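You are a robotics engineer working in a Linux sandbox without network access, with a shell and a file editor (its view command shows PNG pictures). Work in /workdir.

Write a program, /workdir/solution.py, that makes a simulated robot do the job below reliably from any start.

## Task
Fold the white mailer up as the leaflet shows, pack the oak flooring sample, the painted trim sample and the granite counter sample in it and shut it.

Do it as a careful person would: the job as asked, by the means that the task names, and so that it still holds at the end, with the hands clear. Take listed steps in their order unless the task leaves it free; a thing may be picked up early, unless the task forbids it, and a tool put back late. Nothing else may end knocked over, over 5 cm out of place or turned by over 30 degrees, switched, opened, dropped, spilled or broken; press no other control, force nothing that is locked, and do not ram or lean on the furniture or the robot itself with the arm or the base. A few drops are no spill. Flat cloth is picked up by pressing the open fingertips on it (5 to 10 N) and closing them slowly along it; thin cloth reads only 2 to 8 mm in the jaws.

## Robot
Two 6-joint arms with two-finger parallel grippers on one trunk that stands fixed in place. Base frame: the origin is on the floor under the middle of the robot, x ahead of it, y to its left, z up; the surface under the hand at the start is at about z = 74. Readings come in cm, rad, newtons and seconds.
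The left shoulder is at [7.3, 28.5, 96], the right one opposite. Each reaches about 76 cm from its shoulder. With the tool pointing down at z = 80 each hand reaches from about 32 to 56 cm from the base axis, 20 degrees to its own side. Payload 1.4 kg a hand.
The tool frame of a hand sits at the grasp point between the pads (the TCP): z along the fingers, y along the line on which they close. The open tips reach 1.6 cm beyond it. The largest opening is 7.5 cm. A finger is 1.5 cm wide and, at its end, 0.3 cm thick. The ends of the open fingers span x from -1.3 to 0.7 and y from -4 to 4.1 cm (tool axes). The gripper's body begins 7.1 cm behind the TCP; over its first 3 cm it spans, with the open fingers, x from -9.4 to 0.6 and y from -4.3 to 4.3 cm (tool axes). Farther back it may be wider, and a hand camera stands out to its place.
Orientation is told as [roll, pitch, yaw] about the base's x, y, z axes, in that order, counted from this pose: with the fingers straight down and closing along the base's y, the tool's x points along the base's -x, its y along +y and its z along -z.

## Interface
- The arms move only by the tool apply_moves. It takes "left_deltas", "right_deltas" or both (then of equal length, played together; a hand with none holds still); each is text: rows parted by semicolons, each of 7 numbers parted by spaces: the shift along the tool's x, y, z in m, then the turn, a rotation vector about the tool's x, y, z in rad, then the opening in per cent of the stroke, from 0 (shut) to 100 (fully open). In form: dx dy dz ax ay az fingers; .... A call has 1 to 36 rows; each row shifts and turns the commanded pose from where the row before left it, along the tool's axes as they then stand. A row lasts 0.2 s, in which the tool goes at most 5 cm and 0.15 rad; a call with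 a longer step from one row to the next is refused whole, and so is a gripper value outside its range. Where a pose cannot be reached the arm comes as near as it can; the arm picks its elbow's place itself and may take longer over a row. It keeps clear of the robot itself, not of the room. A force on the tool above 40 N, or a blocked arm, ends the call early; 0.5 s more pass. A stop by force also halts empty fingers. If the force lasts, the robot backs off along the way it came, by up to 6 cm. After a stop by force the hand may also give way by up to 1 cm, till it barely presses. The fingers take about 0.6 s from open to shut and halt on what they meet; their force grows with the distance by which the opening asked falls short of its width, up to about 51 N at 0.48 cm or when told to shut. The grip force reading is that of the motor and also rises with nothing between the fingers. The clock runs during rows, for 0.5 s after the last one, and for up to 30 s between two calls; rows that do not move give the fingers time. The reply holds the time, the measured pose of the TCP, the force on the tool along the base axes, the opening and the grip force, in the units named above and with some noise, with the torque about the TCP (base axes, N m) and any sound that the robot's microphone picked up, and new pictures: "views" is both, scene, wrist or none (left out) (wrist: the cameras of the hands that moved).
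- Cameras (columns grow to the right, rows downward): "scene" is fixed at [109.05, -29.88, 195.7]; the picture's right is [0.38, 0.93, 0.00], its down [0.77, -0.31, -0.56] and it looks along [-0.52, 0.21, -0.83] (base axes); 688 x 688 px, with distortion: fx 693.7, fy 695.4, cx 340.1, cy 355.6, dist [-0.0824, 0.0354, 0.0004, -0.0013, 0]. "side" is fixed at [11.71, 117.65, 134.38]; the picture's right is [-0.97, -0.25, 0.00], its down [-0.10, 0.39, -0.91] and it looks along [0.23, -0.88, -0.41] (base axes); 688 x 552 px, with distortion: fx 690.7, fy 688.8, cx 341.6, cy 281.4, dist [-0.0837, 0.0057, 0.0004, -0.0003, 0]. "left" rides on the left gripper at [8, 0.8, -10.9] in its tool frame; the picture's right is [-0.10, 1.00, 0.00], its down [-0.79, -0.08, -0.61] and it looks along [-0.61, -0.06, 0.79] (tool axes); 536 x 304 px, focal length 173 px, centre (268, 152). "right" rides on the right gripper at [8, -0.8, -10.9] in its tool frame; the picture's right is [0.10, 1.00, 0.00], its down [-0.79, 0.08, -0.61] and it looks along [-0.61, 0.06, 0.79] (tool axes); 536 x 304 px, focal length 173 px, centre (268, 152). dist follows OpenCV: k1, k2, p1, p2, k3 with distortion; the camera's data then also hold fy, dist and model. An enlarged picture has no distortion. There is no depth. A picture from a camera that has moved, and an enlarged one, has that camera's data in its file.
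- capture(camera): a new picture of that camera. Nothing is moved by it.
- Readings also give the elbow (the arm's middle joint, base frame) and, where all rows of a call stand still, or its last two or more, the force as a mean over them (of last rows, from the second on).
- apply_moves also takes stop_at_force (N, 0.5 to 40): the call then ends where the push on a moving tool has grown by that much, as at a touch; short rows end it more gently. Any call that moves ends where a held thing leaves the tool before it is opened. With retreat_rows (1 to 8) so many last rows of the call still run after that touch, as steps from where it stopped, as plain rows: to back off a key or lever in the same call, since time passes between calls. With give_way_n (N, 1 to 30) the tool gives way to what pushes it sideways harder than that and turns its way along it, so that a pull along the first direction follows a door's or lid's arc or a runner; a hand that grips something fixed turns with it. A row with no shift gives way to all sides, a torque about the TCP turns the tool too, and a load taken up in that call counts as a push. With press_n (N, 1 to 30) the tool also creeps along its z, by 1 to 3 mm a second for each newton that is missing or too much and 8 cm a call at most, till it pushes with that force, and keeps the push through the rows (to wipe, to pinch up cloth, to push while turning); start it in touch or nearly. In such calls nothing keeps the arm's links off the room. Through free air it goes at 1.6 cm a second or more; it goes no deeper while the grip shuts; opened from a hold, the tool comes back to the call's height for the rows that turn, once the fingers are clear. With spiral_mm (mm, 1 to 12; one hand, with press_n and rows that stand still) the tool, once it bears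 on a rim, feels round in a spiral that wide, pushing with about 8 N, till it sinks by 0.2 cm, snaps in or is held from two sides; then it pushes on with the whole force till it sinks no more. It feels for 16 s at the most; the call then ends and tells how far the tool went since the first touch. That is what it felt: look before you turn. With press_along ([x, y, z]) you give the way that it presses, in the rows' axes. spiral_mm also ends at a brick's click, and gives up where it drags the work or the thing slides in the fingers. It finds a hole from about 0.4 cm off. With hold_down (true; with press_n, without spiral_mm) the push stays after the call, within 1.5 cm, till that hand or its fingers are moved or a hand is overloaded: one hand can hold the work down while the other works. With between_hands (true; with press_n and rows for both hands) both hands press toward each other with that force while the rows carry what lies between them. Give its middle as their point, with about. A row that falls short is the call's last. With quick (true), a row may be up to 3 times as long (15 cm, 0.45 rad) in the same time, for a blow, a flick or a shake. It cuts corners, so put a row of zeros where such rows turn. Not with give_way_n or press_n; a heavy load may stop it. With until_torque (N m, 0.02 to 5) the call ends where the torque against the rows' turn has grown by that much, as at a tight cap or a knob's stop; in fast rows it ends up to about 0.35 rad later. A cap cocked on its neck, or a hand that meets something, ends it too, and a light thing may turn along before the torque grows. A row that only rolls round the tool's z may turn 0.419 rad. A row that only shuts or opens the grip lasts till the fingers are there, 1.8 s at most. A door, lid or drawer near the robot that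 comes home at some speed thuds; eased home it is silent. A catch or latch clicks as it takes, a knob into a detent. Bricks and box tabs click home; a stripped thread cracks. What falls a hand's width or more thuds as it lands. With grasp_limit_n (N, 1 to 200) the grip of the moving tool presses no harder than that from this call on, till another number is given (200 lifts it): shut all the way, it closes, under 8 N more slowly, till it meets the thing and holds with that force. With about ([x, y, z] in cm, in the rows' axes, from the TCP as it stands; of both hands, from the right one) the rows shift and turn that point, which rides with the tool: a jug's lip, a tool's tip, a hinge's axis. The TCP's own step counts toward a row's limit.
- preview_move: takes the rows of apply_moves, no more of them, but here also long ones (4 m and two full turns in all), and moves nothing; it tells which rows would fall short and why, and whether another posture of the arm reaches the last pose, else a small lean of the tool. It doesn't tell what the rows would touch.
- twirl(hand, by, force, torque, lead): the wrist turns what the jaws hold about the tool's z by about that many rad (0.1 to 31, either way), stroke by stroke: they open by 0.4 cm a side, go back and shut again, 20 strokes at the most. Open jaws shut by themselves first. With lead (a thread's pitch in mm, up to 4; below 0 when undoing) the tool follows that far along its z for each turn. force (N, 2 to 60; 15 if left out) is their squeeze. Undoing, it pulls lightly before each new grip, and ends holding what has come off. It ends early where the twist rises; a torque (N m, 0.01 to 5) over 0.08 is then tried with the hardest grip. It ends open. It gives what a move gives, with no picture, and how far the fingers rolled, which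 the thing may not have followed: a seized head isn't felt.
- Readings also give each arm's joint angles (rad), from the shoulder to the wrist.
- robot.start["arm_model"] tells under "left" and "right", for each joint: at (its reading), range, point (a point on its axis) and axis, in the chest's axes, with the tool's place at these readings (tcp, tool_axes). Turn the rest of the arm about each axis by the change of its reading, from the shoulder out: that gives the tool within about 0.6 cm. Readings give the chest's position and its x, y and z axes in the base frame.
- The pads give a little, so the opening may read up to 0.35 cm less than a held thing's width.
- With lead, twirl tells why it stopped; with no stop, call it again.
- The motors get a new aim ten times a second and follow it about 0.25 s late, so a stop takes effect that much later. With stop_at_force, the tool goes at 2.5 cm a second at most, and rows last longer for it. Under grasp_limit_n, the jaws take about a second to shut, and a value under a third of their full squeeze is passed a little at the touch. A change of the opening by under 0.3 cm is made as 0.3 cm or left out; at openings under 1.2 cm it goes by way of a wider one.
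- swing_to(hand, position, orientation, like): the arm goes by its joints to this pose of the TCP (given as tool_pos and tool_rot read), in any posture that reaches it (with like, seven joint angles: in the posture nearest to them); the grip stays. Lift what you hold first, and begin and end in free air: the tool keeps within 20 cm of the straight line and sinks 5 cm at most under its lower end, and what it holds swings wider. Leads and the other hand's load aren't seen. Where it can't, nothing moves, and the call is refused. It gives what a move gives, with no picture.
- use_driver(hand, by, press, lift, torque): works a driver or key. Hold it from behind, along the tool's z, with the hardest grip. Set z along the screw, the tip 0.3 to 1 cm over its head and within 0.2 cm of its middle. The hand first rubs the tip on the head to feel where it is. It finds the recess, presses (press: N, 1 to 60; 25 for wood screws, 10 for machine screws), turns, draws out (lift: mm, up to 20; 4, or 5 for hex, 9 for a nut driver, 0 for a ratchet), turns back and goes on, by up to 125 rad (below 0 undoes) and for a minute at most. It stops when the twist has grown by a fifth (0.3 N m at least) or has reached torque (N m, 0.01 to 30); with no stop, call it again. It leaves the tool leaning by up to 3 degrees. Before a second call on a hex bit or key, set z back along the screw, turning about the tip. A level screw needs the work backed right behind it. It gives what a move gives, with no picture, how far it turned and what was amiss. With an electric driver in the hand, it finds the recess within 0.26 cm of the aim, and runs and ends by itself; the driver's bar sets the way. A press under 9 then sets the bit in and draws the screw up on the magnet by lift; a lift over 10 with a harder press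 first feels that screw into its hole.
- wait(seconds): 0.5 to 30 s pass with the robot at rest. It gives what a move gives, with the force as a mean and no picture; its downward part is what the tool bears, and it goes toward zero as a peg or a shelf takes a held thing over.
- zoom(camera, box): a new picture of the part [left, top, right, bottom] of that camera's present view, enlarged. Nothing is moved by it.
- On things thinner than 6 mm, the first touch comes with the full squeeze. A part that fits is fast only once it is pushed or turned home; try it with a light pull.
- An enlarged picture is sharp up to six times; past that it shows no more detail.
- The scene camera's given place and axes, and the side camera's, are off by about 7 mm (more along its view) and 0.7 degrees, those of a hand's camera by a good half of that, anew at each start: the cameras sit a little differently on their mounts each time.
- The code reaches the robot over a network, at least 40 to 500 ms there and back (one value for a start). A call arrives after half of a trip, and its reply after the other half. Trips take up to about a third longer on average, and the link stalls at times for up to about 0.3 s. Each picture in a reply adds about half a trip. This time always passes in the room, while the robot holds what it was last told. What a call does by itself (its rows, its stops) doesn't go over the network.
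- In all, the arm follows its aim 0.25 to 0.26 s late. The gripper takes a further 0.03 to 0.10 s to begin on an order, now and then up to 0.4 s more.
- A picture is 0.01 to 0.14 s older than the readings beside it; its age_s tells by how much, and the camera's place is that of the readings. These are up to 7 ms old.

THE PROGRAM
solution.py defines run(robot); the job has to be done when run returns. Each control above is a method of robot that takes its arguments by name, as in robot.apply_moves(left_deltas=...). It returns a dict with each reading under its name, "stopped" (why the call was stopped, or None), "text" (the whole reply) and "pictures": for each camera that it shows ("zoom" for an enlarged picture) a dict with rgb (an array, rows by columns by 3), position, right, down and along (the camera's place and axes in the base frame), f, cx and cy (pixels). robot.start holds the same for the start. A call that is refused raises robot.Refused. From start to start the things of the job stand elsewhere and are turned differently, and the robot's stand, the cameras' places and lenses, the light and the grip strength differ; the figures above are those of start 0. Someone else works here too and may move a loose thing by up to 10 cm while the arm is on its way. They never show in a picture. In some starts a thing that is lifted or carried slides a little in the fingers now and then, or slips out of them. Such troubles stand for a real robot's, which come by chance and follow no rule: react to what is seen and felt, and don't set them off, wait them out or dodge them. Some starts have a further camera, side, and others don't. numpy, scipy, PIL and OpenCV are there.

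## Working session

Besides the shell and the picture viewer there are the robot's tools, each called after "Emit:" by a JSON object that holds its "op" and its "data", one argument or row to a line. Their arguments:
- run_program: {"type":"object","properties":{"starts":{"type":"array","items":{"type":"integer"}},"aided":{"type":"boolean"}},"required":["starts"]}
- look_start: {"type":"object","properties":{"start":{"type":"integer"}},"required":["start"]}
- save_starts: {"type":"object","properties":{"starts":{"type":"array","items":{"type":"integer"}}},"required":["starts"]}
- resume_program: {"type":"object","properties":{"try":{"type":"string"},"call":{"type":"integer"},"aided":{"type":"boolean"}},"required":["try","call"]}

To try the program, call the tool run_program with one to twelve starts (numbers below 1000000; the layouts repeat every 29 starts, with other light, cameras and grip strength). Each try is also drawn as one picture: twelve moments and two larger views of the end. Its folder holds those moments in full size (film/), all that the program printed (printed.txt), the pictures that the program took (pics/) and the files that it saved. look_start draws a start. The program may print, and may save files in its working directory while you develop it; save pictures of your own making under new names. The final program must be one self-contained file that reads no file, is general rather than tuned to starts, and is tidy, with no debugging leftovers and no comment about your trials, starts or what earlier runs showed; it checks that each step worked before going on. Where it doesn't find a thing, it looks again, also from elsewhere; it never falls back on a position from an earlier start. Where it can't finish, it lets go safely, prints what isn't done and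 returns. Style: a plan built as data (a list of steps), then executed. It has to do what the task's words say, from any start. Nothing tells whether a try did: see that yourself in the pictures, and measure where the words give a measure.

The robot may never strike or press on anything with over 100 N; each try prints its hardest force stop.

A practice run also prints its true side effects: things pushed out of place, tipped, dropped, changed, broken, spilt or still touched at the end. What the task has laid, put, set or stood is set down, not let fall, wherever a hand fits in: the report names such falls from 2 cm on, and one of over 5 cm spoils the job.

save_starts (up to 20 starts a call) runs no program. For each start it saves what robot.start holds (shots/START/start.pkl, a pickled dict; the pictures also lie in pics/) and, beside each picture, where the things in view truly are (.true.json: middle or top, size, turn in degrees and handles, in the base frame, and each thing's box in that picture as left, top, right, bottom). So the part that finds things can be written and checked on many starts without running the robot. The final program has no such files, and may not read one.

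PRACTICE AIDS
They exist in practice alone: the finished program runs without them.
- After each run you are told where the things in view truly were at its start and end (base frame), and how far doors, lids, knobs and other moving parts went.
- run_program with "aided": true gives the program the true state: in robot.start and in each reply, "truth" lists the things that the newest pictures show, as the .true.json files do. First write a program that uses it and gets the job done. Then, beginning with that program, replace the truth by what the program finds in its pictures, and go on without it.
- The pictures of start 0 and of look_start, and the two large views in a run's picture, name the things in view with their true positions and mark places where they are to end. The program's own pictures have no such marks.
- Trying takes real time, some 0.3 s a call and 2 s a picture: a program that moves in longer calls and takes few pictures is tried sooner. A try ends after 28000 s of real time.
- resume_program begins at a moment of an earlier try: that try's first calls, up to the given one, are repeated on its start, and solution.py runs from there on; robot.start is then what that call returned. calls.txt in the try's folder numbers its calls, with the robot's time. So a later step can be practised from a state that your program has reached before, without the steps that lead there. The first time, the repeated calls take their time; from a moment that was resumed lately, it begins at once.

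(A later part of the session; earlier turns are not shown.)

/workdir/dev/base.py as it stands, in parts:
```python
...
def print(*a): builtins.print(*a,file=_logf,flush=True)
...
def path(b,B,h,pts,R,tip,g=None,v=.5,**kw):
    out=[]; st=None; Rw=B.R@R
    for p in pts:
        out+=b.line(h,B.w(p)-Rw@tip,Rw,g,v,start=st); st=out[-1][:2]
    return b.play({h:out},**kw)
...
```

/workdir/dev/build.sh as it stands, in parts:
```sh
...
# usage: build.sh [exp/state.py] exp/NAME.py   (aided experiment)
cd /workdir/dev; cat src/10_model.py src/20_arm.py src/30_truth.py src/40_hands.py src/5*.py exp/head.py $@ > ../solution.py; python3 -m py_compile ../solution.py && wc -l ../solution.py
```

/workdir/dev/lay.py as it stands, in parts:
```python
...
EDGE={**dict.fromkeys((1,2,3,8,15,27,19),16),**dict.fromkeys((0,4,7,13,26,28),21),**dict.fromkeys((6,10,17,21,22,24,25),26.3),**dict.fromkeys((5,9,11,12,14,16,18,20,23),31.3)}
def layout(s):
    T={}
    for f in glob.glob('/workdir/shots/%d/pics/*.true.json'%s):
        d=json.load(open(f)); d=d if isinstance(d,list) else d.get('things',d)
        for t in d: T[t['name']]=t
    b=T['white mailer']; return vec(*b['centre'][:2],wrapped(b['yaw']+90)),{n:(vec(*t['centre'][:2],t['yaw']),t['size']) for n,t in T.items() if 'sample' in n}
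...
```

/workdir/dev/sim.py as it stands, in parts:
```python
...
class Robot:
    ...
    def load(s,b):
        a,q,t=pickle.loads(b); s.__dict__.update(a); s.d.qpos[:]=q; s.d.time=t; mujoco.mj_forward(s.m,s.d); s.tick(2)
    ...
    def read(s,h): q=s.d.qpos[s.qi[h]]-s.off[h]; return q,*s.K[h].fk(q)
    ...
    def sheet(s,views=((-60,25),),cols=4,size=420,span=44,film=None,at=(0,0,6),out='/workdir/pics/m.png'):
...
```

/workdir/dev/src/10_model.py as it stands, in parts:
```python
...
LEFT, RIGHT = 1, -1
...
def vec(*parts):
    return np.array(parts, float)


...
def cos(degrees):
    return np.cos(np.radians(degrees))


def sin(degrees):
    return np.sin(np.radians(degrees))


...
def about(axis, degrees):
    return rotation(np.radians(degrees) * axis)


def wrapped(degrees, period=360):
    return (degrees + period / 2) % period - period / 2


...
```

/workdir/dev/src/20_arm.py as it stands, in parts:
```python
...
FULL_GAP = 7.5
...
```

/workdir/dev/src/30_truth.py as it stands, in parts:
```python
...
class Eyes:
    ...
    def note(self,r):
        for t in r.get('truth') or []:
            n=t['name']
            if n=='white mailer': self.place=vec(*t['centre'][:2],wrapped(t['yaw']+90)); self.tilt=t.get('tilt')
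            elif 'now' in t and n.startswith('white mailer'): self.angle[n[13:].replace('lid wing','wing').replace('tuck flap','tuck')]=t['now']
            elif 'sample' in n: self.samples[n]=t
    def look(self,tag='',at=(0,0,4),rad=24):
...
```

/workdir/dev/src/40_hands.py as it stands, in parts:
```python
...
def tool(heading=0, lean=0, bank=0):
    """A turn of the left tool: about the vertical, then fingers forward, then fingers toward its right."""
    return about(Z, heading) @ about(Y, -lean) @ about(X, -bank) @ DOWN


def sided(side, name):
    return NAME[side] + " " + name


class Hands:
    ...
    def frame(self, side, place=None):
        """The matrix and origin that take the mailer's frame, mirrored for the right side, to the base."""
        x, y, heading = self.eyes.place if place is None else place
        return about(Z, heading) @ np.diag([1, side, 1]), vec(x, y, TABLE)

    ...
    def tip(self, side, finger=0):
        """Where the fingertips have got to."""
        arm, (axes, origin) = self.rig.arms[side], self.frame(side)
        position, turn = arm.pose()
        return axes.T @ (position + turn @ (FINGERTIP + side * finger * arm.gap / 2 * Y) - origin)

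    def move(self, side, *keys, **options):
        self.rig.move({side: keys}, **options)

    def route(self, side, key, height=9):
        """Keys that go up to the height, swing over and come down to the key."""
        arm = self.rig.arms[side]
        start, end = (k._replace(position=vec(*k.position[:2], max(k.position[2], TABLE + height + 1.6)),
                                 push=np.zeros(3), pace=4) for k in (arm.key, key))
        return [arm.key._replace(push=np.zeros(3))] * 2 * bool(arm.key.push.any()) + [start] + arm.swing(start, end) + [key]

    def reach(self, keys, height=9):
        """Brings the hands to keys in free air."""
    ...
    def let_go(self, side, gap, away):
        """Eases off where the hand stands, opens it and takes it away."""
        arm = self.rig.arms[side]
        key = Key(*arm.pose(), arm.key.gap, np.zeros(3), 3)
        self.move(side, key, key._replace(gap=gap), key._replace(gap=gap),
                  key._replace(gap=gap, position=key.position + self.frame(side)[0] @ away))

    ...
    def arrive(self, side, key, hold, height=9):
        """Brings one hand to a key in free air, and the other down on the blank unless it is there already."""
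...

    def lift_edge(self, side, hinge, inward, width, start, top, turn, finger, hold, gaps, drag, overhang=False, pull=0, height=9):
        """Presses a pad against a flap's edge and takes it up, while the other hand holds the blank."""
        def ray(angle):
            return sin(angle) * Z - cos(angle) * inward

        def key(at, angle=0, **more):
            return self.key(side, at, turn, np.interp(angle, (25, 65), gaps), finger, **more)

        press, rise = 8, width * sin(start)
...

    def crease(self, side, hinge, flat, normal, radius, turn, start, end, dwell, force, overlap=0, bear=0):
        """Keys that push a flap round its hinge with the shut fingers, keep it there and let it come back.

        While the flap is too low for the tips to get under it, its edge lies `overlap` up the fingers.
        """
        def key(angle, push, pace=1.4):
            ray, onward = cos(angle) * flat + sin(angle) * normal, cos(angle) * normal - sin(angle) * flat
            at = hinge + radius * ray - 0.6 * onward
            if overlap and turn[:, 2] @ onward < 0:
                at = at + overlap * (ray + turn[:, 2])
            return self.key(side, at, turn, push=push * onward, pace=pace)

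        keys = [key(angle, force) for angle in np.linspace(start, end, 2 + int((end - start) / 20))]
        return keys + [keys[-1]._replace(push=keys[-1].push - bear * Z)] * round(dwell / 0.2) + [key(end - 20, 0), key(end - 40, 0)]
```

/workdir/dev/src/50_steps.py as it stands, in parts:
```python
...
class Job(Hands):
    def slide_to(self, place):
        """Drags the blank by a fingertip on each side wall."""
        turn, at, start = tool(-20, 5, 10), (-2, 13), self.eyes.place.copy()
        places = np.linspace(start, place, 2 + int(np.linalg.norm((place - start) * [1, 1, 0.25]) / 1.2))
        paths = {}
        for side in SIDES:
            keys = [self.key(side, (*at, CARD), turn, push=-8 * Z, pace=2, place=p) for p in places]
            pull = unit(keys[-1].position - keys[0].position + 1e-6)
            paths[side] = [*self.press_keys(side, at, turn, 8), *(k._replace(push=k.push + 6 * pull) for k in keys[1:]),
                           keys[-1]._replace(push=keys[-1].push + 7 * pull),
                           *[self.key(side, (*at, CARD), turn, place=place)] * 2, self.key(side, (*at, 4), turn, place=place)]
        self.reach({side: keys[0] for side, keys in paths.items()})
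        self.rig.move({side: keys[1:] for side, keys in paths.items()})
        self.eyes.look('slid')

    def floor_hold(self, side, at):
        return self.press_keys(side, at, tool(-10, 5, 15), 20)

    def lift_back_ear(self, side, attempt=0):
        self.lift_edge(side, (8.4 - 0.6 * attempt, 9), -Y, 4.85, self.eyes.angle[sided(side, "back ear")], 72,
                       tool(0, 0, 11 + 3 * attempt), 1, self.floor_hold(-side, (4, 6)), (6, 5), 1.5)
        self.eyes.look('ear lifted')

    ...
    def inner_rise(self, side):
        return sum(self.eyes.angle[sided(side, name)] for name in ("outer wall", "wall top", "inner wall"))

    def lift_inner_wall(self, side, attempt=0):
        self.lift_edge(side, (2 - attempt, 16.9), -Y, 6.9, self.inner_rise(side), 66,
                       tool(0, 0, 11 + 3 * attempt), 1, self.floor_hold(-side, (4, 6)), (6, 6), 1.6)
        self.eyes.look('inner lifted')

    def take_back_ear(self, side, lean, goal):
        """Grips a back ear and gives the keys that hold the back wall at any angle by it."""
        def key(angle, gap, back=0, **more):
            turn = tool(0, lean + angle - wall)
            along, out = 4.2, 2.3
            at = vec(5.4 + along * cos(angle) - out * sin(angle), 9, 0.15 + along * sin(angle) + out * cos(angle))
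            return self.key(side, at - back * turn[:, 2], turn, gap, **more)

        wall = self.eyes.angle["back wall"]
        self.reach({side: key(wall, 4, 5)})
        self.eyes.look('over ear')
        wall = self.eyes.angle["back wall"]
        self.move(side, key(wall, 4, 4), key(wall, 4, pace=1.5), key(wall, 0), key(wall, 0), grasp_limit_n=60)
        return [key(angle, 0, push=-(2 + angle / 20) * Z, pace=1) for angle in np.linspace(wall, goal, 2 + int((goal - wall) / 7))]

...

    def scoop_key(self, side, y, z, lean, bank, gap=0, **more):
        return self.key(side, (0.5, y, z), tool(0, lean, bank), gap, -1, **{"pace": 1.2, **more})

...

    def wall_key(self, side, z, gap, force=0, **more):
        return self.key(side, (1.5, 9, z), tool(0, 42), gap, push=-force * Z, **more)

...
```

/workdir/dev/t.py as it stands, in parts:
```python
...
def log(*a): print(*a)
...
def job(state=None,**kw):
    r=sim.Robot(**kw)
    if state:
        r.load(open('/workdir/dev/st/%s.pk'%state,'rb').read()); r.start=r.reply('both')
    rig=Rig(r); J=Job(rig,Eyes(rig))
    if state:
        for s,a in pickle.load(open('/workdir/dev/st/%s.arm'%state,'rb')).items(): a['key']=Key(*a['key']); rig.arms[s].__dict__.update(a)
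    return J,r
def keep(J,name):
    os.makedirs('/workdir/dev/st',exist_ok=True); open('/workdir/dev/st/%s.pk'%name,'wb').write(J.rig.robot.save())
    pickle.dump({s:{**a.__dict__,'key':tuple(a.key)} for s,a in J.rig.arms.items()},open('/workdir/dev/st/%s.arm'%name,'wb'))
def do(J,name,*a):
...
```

```bash
cd /workdir/dev; cp src/50_steps.py st/50_steps_v18.py; cp src/40_hands.py st/40_hands_v18.py; python3 - <<'E'
s=open('src/40_hands.py').read()
a=s.index("    def lift_edge("); b=s.index("    def crease(")
s=s[:a]+'''    def lift_edge(self, side, hinge, width, start, top, turn, hold, drag):
        """Presses a pad against a side flap's edge and takes it up, while the other hand holds the blank."""
        def ray(angle):
            return vec(0, cos(angle), sin(angle))

        def key(at, **more):
            return self.key(side, at, turn, 5.5, 1, **more)

        press, rise = 8, width * sin(start)
        overlap = np.clip(rise - 0.4, 0, 1.3)
        edge = vec(*hinge, 0) + width * ray(start) + overlap * turn[:, 2]
        self.arrive(side, key(edge + 1.2 * Y + (2.2 + overlap) * Z), hold)
        if rise > 0.7:
            self.move(side, key(edge + 1.2 * Y, pace=1.3), key(edge, pace=0.8))
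            angles, down = np.arange(start, top, 7), 0
        else:
            down = 4
            self.move(side, key(edge + 1.2 * Y - 0.2 * Z, pace=1.3), key(edge + 1.2 * Y, push=-3 * Z),
                      key(edge, push=-down * Z, pace=0.8), *(key(edge, push=-share * press * Y - down * Z) for share in (0, 0.5, 1)))
            log('      pre', np.round(self.tip(side, 1) - edge, 2), 'F', (self.frame(side)[0].T @ self.rig.arms[side].force).round(0))
            edge = self.tip(side, 1) - max(0, (self.tip(side, 1) - edge)[1] - 0.3) * Y
            angles = [a for a in (0, 0.25, 0.5, 1, 2, 4, 7, 10, *range(18, 90, 10)) if a < top]
        centre = edge - width * ray(start * (not down))
        keys = [key(centre + width * ray(angle), pace=0.5 if angle < 30 else 0.9,
                    push=np.interp(angle, (0, 0.5, 1, 2, 10), (-0.6 * down, -0.4 * down, -0.1 * down, 0, drag)) * ray(angle + 90)
                    - np.interp(angle, (20, 60), (press, 3)) * ray(angle)) for angle in (*angles, top)]
        end = centre + width * ray(top)
        self.move(side, *keys, key(end), key(end + 0.5 * Y + (2 + overlap) * Z, pace=1.5))

'''+s[b:]
s=s.replace(", overlap=0, bear=0):",", overlap=0):").replace("keys + [keys[-1]._replace(push=keys[-1].push - bear * Z)] * round","keys + keys[-1:] * round")
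open('src/40_hands.py','w').write(s)
s=open('src/50_steps.py').read()
s=s.replace('''(8.4 - 0.6 * attempt, 9), -Y, 4.85, self.eyes.angle[sided(side, "back ear")], 72,
                       tool(0, 0, 11 + 3 * attempt), 1, self.floor_hold(-side, (4, 6)), (6, 5), 1.5)''','''(8.4 - 0.6 * attempt, 9), 4.85, self.eyes.angle[sided(side, "back ear")], 80,
                       tool(0, 0, 11 + 3 * attempt), self.floor_hold(-side, (4, 6)), 1.5)''')
s=s.replace('''(2 - attempt, 16.9), -Y, 6.9, self.inner_rise(side), 66,
                       tool(0, 0, 11 + 3 * attempt), 1, self.floor_hold(-side, (4, 6)), (6, 6), 1.6)''','''(2 - attempt, 16.9), 6.9, self.inner_rise(side), 92,
                       tool(0, 0, 11 + 3 * attempt), self.floor_hold(-side, (4, 6)), 1.6)''')
a=s.index("    def take_back_ear("); b=s.index("    def scoop_key(")
s=s[:a]+'''    def take_back_ear(self, side, goal):
        """Grips a back ear and gives the keys that take the back wall to an angle by it."""
        def key(angle, gap, back=0, **more):
            turn = tool(0, 5 + angle - wall)
            along, out = 4.2, 2.3
            at = vec(5.4 + along * cos(angle) - out * sin(angle), 9, 0.15 + along * sin(angle) + out * cos(angle))
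            return self.key(side, at - back * turn[:, 2], turn, gap, **more)

        wall = self.eyes.angle["back wall"]
        self.reach({side: key(wall, 4, 5)})
        self.eyes.look('over ear')
        wall = self.eyes.angle["back wall"]
        self.move(side, key(wall, 4, 4), key(wall, 4, pace=1.5), key(wall, 0), key(wall, 0), grasp_limit_n=60)
        return [key(angle, 0, push=-(3 + angle / 20) * Z, pace=1) for angle in np.linspace(wall, goal, 2 + int((goal - wall) / 7))]

    def rock_back(self):
        """Puts a bend in the back wall's crease and lays that wall flat again, which tips the front up."""
        stroke = self.take_back_ear(RIGHT, 44)
        self.rig.move({LEFT: self.route(LEFT, self.wall_key(LEFT, 85, 11, FULL_GAP), 9)})
        self.move(RIGHT, *stroke, *stroke[-1:] * 4, *stroke[::-1], stroke[0]._replace(push=-8 * Z))
        self.eyes.look('rocked')

    def wall_key(self, side, angle, along, gap, finger=0, shift=(0, 0, 0), **more):
        """The key with the jaws over the front wall's top edge."""
        y, lean = (2, 52) if side == LEFT else (6, 45)
        at = vec(-5.4 - along * cos(angle), y, 0.15 + along * sin(angle)) + shift
        return self.key(side, at, about(Y, angle - 90) @ tool(-90, lean), gap, finger, **more)

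    def take_front_wall(self):
        def key(edge, gap, **more):
            return self.wall_key(LEFT, 84, 4.2, gap, -1, edge - upright, **more)

        tilt = self.eyes.tilt
        upright = vec(-5.4 - 7.06 * cos(84), 0, 0.15 + 7.06 * sin(84))
        edge = vec(5.4 - 17.86 * cos(tilt), 0, 0.15 + 17.86 * sin(tilt))
        self.move(LEFT, key(edge - 0.8 * X + 4.5 * Z, FULL_GAP), key(edge - 0.8 * X, FULL_GAP, pace=1.3))
        self.eyes.look('straddled')
        self.move(LEFT, key(edge, 5, pace=0.8), key(vec(-10.4, 0, 5.2), 2.6, pace=0.8), key(vec(-8.2, 0, 6.6), 1, pace=0.8),
                  key(upright, 0, pace=0.8), key(upright, 0, push=-5 * Z), grasp_limit_n=60)
        self.eyes.look('front gripped')

    def fold_front_wall(self):
        self.let_go(RIGHT, 4, 7 * Z)
        self.move(RIGHT, *self.route(RIGHT, self.key(RIGHT, (-8.2, 16, 10), tool(-90, 38, 10))))
        self.eyes.look('right off')
        keys = [self.wall_key(LEFT, angle, 4.2, 0, push=-6 * Z, pace=1) for angle in range(90, 151, 6)]
        self.move(LEFT, *keys, *keys[-1:] * 24)
        self.eyes.look('front over')
        self.move(LEFT, *keys[::-1])
        self.eyes.look('front folded')

    def hold_front_wall(self, side):
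        self.reach({side: self.wall_key(side, 90, 10, 4)})
        self.move(side, self.wall_key(side, 90, 5.2, 4, pace=2), *[self.wall_key(side, 90, 5.2, 0)] * 2,
                  self.wall_key(side, 90, 5.2, 0, push=-7 * Z), grasp_limit_n=40)
        self.eyes.look('wall held')

    def release_front_wall(self, side):
        self.let_go(side, 3, 6 * Z + 3 * Y)
        self.eyes.look('released')

    def fold_front_ear(self, side):
        turn, hinge = tool(-90, 38, 10), vec(-5.7, 9, 3.8)
        self.reach({side: self.key(side, hinge + (-2.5, 3.4, 6), turn)})
        self.move(side, self.key(side, hinge + (-2.5, 3.4, 0), turn, pace=2),
                  *self.crease(side, hinge, Y, X, 3.4, turn, 0, 160, 2.0, 1.5), self.key(side, hinge + (3, 3, 6), turn))
        self.eyes.look('front ear')

    def raise_back_wall(self):
        self.move(LEFT, *self.take_back_ear(LEFT, 48))
        self.eyes.look('back half')
        self.release_front_wall(RIGHT)
        stroke = self.take_back_ear(RIGHT, 90)
        self.eyes.look('both')
        self.let_go(LEFT, 4, 7 * Z)
        self.eyes.look('left off')
        self.move(RIGHT, *stroke)
        self.eyes.look('back held')

'''+s[b:]
s=s.replace("    def wall_key(self, side, z, gap, force=0, **more):","    def ridge_key(self, side, z, gap, force=0, **more):")
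import re
s=re.sub(r"self\.wall_key\(side, (3\.2|2\.9|2\.45)",r"self.ridge_key(side, \1",s)
s=s.replace("turn, at, start = tool(-20, 5, 10), (-2, 13), self.eyes.place.copy()","turn, at, start = tool(-65, 10, 0), (0, 13), self.eyes.place.copy()")
open('src/50_steps.py','w').write(s)
t=open('src/30_truth.py').read()
t=t.replace("self.place=vec(*t['centre'][:2],wrapped(t['yaw']+90)); self.tilt=t.get('tilt')","self.tilt=t.get('tilt') or 0; h=wrapped(t['yaw']+90); self.place=vec(*(np.array(t['centre'][:2])-5.4*(1-cos(self.tilt))*vec(cos(h),sin(h))),h)")
open('src/30_truth.py','w').write(t)
E
cat > a.py <<'E'
from t import *
box=eval(sys.argv[1]) if len(sys.argv)>1 else (37,-2,0)
J,r=job(box=box,edge=16 if box[0]<36 else 26)
for st in [('lift_back_ear',1),('fold_back_ear',1),('lift_inner_wall',1),('lift_back_ear',-1),('fold_back_ear',-1),('lift_inner_wall',-1)]: do(J,*st)
keep(J,'ears%d'%box[0])
E
python3 a.py; python3 a.py "(34.5,-8.5,0)"
```

```text
      pre [-0.17 -0.    0.05] F [-6. 10.  5.]
-1 ear lifted   t14 [37.1 -2.1 -0.4] tilt 0 lbe=40
== lift_back_ear (1,) 14s hh:5.4/lnbase/rrail@12.7 | rblade>floor 23 lblade>table 22 lpad>bearL 8
-1 ear folded   t22 [37.  -2.1 -0.4] tilt 0 lbe=86
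== fold_back_ear (1,) 8s  | rblade>floor 23 lblade>bearL 2
      pre [-0.11 -0.02  0.08] F [-4.  8.  6.]
-1 inner lifted t34 [37.1 -2.1 -0.4] tilt 0 lwt=9 liw=28
== lift_inner_wall (1,) 12s  | rblade>floor 24 lblade>table 10 lpad>innerL 8
      pre [-0.07 -0.03  0.05] F [-6.  9.  5.]
-1 ear lifted   t47 [37.1 -2.  -0.2] tilt 0 rbe=38
== lift_back_ear (-1,) 13s hh:4.1/lrail/rrail@35.6 | rblade>floor 21 lblade>floor 23 rblade>table 5 rpad>bearR 7
-1 ear folded   t55 [37.1 -2.  -0.2] tilt 0 rbe=87
== fold_back_ear (-1,) 8s  | lblade>floor 23 rblade>bearR 2
      pre [-0.07 -0.02  0.07] F [0. 7. 6.]
-1 inner lifted t67 [37.1 -2.  -0.2] tilt 0 rwt=10 riw=36
== lift_inner_wall (-1,) 12s  | lblade>floor 23 rblade>table 8 rpad>innerR 8 rblade>innerR 2
      pre [-0.16 -0.04  0.06] F [-6. 11.  5.]
-1 ear lifted   t13 [34.5 -8.6 -0.2] tilt 0 lbe=40
== lift_back_ear (1,) 13s hh:5.4/lnbase/rrail@11.9 | rblade>floor 24 lblade>table 5 lpad>bearL 8
-1 ear folded   t21 [34.5 -8.6 -0.2] tilt 0 lbe=85
== fold_back_ear (1,) 8s  | rblade>floor 24 lblade>bearL 2
      pre [-0.06 -0.03  0.08] F [-5.  9.  6.]
-1 inner lifted t33 [34.5 -8.6 -0.2] tilt 0 lwt=10 liw=36
== lift_inner_wall (1,) 12s  | rblade>floor 24 lblade>table 7 lpad>innerL 8 lblade>innerL 4
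      pre [-0.09 -0.04  0.05] F [-4.  8.  6.]
-1 ear lifted   t46 [34.5 -8.5 -0.1] tilt 0 rbe=38
== lift_back_ear (-1,) 13s hh:4.2/lrail/rrail@34.8 | rblade>floor 21 lblade>floor 23 rblade>table 10 rpad>bearR 8
-1 ear folded   t54 [34.5 -8.5 -0.1] tilt 0 rbe=90
== fold_back_ear (-1,) 8s  | lblade>floor 23 rblade>bearR 3
      pre [-0.02 -0.01  0.07] F [4. 8. 6.]
-1 inner lifted t66 [34.5 -8.5 -0.2] tilt 0 rwt=10 riw=36
== lift_inner_wall (-1,) 12s  | lblade>floor 23 rblade>table 9 rpad>innerR 8 rblade>innerR 1
```

```bash
cd /workdir/dev; cat > b.py <<'E'
from t import *
box=eval(sys.argv[1]) if len(sys.argv)>1 else (37,-2,0)
J,r=job('ears%d'%box[0],box=box,edge=16 if box[0]<36 else 26)
for st in [('rock_back',),('take_front_wall',),('fold_front_wall',),('fold_front_ear',-1),('hold_front_wall',-1),('release_front_wall',1),('fold_front_ear',1),('raise_back_wall',)]: 
    if not do(J,*st): break
keep(J,'walls%d'%box[0]); r.sheet(views=((-50,25),),cols=5,size=380)
E
python3 b.py
```

```text
-1 over ear     t69 [37.1 -2.  -0.2] tilt 0 lbe=86 lwt=9 liw=28 rbe=87 rwt=10 riw=36
-1 rocked       t81 [37.2 -2.  -0.3] tilt 16 bw=16 rbe=90
== rock_back () 15s  | lblade>floor 23 rpad>bearR 6
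-1 straddled    t84 [37.2 -2.  -0.3] tilt 13 bw=13
-1 front gripped t86 [37.7 -2.4 -0.5] tilt 0 fw=83 bw=0
== take_front_wall () 5s beam:5.8/lw3/beam@84.0 | rpad>bearR 7 lpad>front 42
-1 right off    t93 [37.7 -2.4 -1.1] tilt 0 bw=6 rbe=87
-1 front over   t101 [37.5 -2.6 -4.3] tilt 7 fw=142 lbe=78 liw=26
-1 front folded t105 [37.5 -3.  -2.6] tilt 0 fw=90 lbe=82 liw=28
== fold_front_wall () 18s  | lpad>front 47 rpad>bearR 6 lrail>bearL 3 lcam>innerL 1
-1 front ear    t113 [38.  -2.8 -1.5] tilt 0 rfe=91
== fold_front_ear (-1,) 8s hh:3.8/lpweb/rnbase@109.0 | lpad>front 38 rblade>fearR 6
-1 wall held    t117 [38.1 -2.7 -1.1] tilt 0 
== hold_front_wall (-1,) 4s hh:4.7/lpweb/rnweb@115.0 | lpad>front 36 rpad>front 39
-1 released     t120 [38.1 -2.7 -1.5] tilt 0 
== release_front_wall (1,) 2s hh:4.7/lnbase/rpbase@117.5 | lpad>front 35 rpad>front 36
-1 front ear    t128 [38.1 -2.8 -1.7] tilt 0 lfe=90
== fold_front_ear (1,) 9s  | rpad>front 37 lblade>fearL 5
-1 over ear     t132 [38.1 -2.8 -1.6] tilt 0 
-1 back half    t137 [38.1 -2.8 -1.7] tilt 0 bw=47 lbe=90
-1 released     t140 [38.1 -2.7 -1.6] tilt 0 fw=82
-1 over ear     t144 [38.1 -2.7 -1.6] tilt 0 
-1 both         t147 [38.1 -2.7 -1.6] tilt 0 rbe=90
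-1 left off     t149 [38.1 -2.7 -1.5] tilt 0 lbe=86
-1 back held    t152 [38.5 -2.5 -4.7] tilt 0 bw=90 lid=-7 tuck=-3 rbe=87
== raise_back_wall () 24s  | rpad>front 37 lpad>bearL 6 rpad>bearR 6 lblade>lid 1
```

View /workdir/pics/m.png

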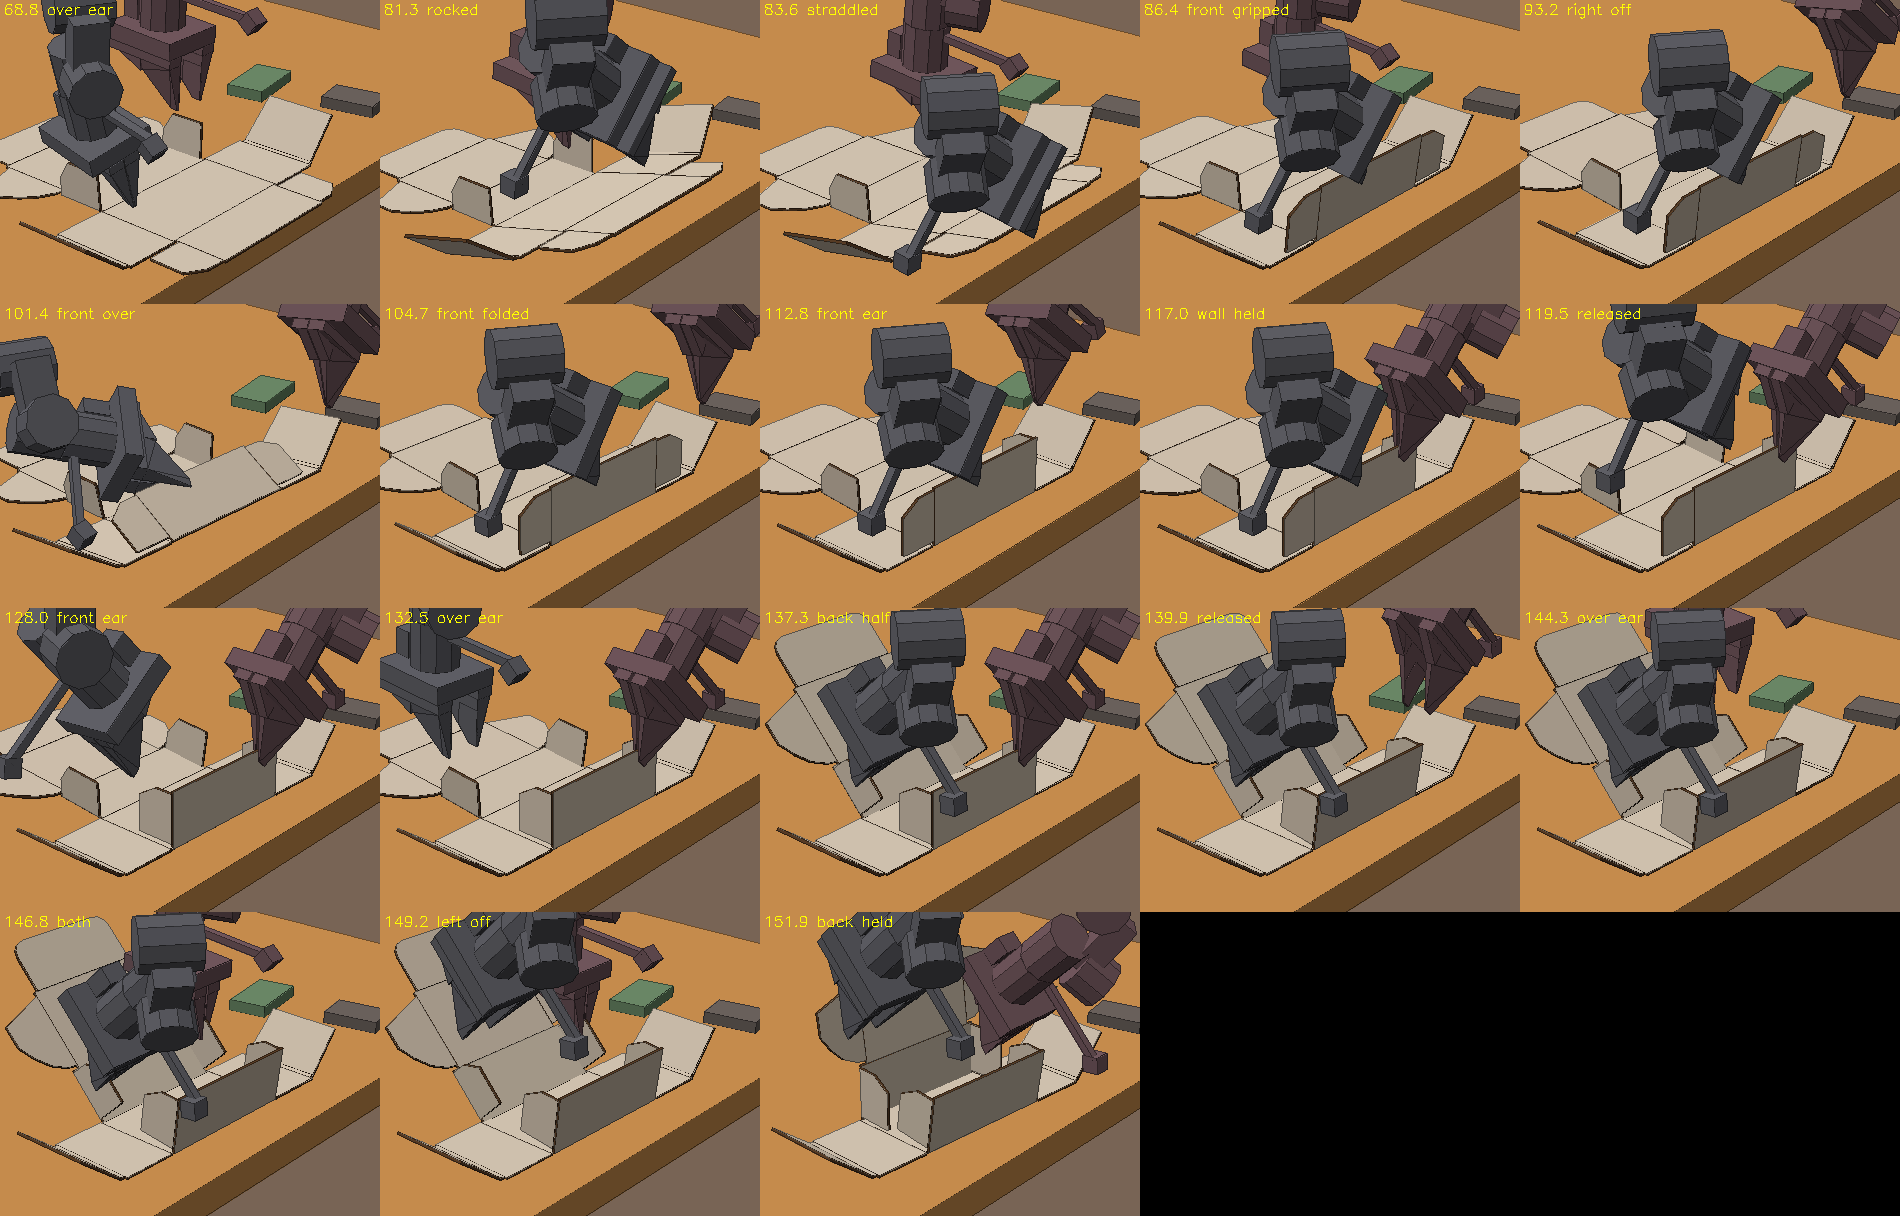

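```bash
cd /workdir/dev; python3 - <<'E'
import json,glob
for s in (0,2,9,24):
    T={}
    for f in glob.glob('/workdir/shots/%d/pics/*.true.json'%s):
        d=json.load(open(f)); d=d if isinstance(d,list) else d.get('things',d)
        for t in d: T[t['name']]=t
    print(s,[(n,t.get('centre') or t.get('top'),t.get('size'),t.get('yaw')) for n,t in T.items() if not n.startswith('white mailer') and 'sample' not in n])
E
python3 - <<'E'
import sys; sys.argv=['x']; sys.path.insert(0,'/workdir/dev')
from lay import *
np.set_printoptions(suppress=True,precision=0,linewidth=200)
for s in range(29):
    p,S=layout(s); print(s,EDGE[s],p,' '.join('%s%s'%(n[:1],q[0]) for n,q in sorted(S.items())))
E
```

```text
0 []
2 []
9 []
24 []
0 21 [ 32. -15.  21.] g[ 29. -40.  11.] o[44. 31. 80.] p[ 50. -42.  10.]
1 16 [27. -9. 24.] g[ 32. -36.  12.] o[  46.   24. -123.] p[ 50. -26. -15.]
2 16 [29. -7.  4.] g[  47.  -44. -121.] o[  36.   26. -110.] p[ 54. -32. 125.]
3 16 [30.  4. -2.] g[ 48. -21. 174.] o[  41.   31. -123.] p[ 38. -40. -87.]
4 21 [31. -7. -7.] g[ 28. -42. 122.] o[  33.   26. -154.] p[  50.  -46. -136.]
5 31.3 [ 41.  -5. -19.] g[ 40. -34.  28.] o[ 60.  30. 101.] p[ 57. -32.  44.]
6 26.3 [ 47.  -2. -35.] g[  33.  -34. -163.] o[ 54.  34. -72.] p[ 54. -38.  93.]
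7 21 [36. -7. -5.] g[ 33. -38. 133.] o[  52.   19. -169.] p[  50.  -34. -134.]
8 16 [ 28.   2. -28.] g[ 27. -29.  31.] o[ 26.  43. 142.] p[ 42. -40. -79.]
9 31.3 [42. -3.  8.] g[ 66. -35. -69.] o[ 52.  43. 155.] p[ 63. -23. -78.]
10 26.3 [ 38. -14.   2.] g[ 48. -46.   2.] o[ 52.  16. -79.] p[ 55. -35. -42.]
11 31.3 [ 42.  -3. -11.] g[ 46. -36. -72.] o[ 58.  37. -24.] p[ 73. -24. 117.]
12 31.3 [43. -5. 18.] g[ 55. -44. -49.] o[  51.   34. -176.] p[ 68. -21. 141.]
13 21 [ 39.  -1. -37.] g[ 30. -37.  25.] o[ 34.  29. 166.] p[ 48. -38. 176.]
14 31.3 [ 41.  11. -11.] g[ 45. -21.  40.] o[ 39.  47. 150.] p[ 64. -12.  -4.]
15 16 [ 28. -10. -26.] g[ 26. -34. 166.] o[34. 34. 88.] p[ 46. -38. -61.]
16 31.3 [ 44.   1. -13.] g[ 68. -23. 175.] o[  56.   37. -149.] p[ 56. -35. 136.]
17 26.3 [43. -3.  2.] g[ 56. -28.  -4.] o[ 37.  32. -17.] p[ 43. -41. -92.]
18 31.3 [ 44. -14.  -6.] g[  48.  -51. -129.] o[ 47.  25. 150.] p[ 61. -42. -74.]
19 16 [ 36. -24. -47.] g[  9. -47. -77.] o[  71.  -20. -148.] p[ 38. -56. -26.]
20 31.3 [46.  9. 11.] g[ 50. -25.  18.] o[  54.   47. -120.] p[  69.  -14. -134.]
21 26.3 [43. -1. -4.] g[ 52. -38.  33.] o[ 47.  40. 104.] p[ 32. -21.  79.]
22 26.3 [ 42.   9. -19.] g[ 40. -26.  -8.] o[46. 39. -1.] p[  53.  -21. -130.]
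23 31.3 [ 43.  -4. -17.] g[ 55. -40. 133.] o[ 57.  27. -64.] p[ 68. -28. -32.]
24 26.3 [41.  4. -1.] g[ 37. -32. -91.] o[  59.   36. -178.] p[ 62. -28.  48.]
25 26.3 [39.  4. -9.] g[ 56. -18. 105.] o[ 41.  39. 143.] p[ 53. -32.   8.]
26 21 [ 39.   8. -15.] g[ 49. -20. 134.] o[  40.   41. -145.] p[ 46. -35. -25.]
27 16 [33.  4. 10.] g[ 52. -16.  -8.] o[  48.   39. -161.] p[ 50. -36.  41.]
28 21 [ 35.  -6. -25.] g[ 55. -32.  76.] o[ 44.  28. -19.] p[  48.  -53. -165.]
```

```bash
cd /workdir/dev; cat rectall.py | head -30; ls -la ../pics
```

```text
import json,pickle,cv2,numpy as np,sys
sys.path.insert(0,'dev')
exec(open('dev/base.py').read().split('def Rz')[0])
ims=[]
for s in range(29):
    d=pickle.load(open(f'shots/{s}/start.pkl','rb')); cam=d['pictures']['scene']
    m=[t for t in json.load(open(f'shots/{s}/pics/000_scene.true.json'))['things'] if t['name']=='white mailer'][0]
    a=np.radians(m['yaw']+90); c=m['centre']; S=3
    X,Y=np.meshgrid(np.arange(45,-25,-1/S),np.arange(50,-50,-1/S),indexing='ij')
    P=np.stack([c[0]+X*np.cos(a)-Y*np.sin(a),c[1]+X*np.sin(a)+Y*np.cos(a),X*0+74.1],-1)
    uv=project(cam,P).astype('f4'); o=cv2.remap(cam['rgb'][...,::-1],uv[...,0],uv[...,1],cv2.INTER_LINEAR)
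    o=cv2.convertScaleAbs(o,alpha=1.3); cv2.putText(o,str(s),(3,16),0,0.6,(0,255,255),2); ims.append(o)
ims.append(ims[0]*0)
cv2.imwrite('pics/m.png',np.vstack([np.hstack(ims[i:i+6]) for i in range(0,30,6)]))
total 16212
drwxr-xr-x 2 agent agent    4096 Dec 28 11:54 .
drwxr-xr-x 8 agent agent    4096 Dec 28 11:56 ..
-rw-r--r-- 1 agent agent  692804 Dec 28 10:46 a.png
-rw-r--r-- 1 agent agent 2675056 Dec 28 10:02 g.png
-rw-r--r-- 1 agent agent 2209314 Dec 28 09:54 l.png
-rw-r--r-- 1 agent agent  602914 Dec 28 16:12 m.png
-rw-r--r-- 1 agent agent 4332140 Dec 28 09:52 m0.png
-rw-r--r-- 1 agent agent  810588 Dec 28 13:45 m1.png
-rw-r--r-- 1 agent agent 2557966 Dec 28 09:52 m2.png
-rw-r--r-- 1 agent agent   81173 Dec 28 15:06 mA.png
-rw-r--r-- 1 agent agent   82901 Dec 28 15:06 mB.png
-rw-r--r-- 1 agent agent   83865 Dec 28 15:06 mC.png
-rw-r--r-- 1 agent agent  699386 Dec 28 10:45 m_008.png
-rw-r--r-- 1 agent agent 1737107 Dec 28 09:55 rect0.png
```

```bash
cd /workdir/dev; cat > top.py <<'E'
"""top views of the starts in the base frame (x up 0..100, y left +70..-70)"""
import pickle,cv2,numpy as np,sys
def project(cam,P):
    q=(P-cam['position'])@np.array([cam['right'],cam['down'],cam['along']]).T; x,y=q[...,0]/q[...,2],q[...,1]/q[...,2]; k=cam.get('dist',[0]*5); r=x*x+y*y; g=1+k[0]*r+k[1]*r*r+k[4]*r**3
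    return np.stack([cam['f']*x*g+cam['cx'],cam.get('fy',cam['f'])*y*g+cam['cy']],-1)
ims=[]
for s in eval(sys.argv[1]):
    cam=pickle.load(open(f'/workdir/shots/{s}/start.pkl','rb'))['pictures']['scene']; S=3.4
    X,Y=np.meshgrid(np.arange(100,0,-1/S),np.arange(70,-70,-1/S),indexing='ij')
    uv=project(cam,np.stack([X,Y,X*0+74.1],-1)).astype('f4'); o=cv2.remap(cam['rgb'][...,::-1],uv[...,0],uv[...,1],cv2.INTER_LINEAR); o=cv2.convertScaleAbs(o,alpha=1.3)
    for x in range(0,100,10):
        for y in range(-60,70,10): cv2.circle(o,(int((70-y)*S),int((100-x)*S)),1+(x%50==0 and y==0)*2,(0,0,255),-1)
    cv2.putText(o,str(s),(3,18),0,0.7,(0,255,255),2); ims.append(o)
while len(ims)%4: ims.append(ims[0]*0)
cv2.imwrite('/workdir/pics/m.png',np.vstack([np.hstack(ims[i:i+4]) for i in range(0,len(ims),4)]))
E
python3 top.py "[1,2,3,8,15,27,19,0,4,7,13,26]"
```

```text
(no output)
```

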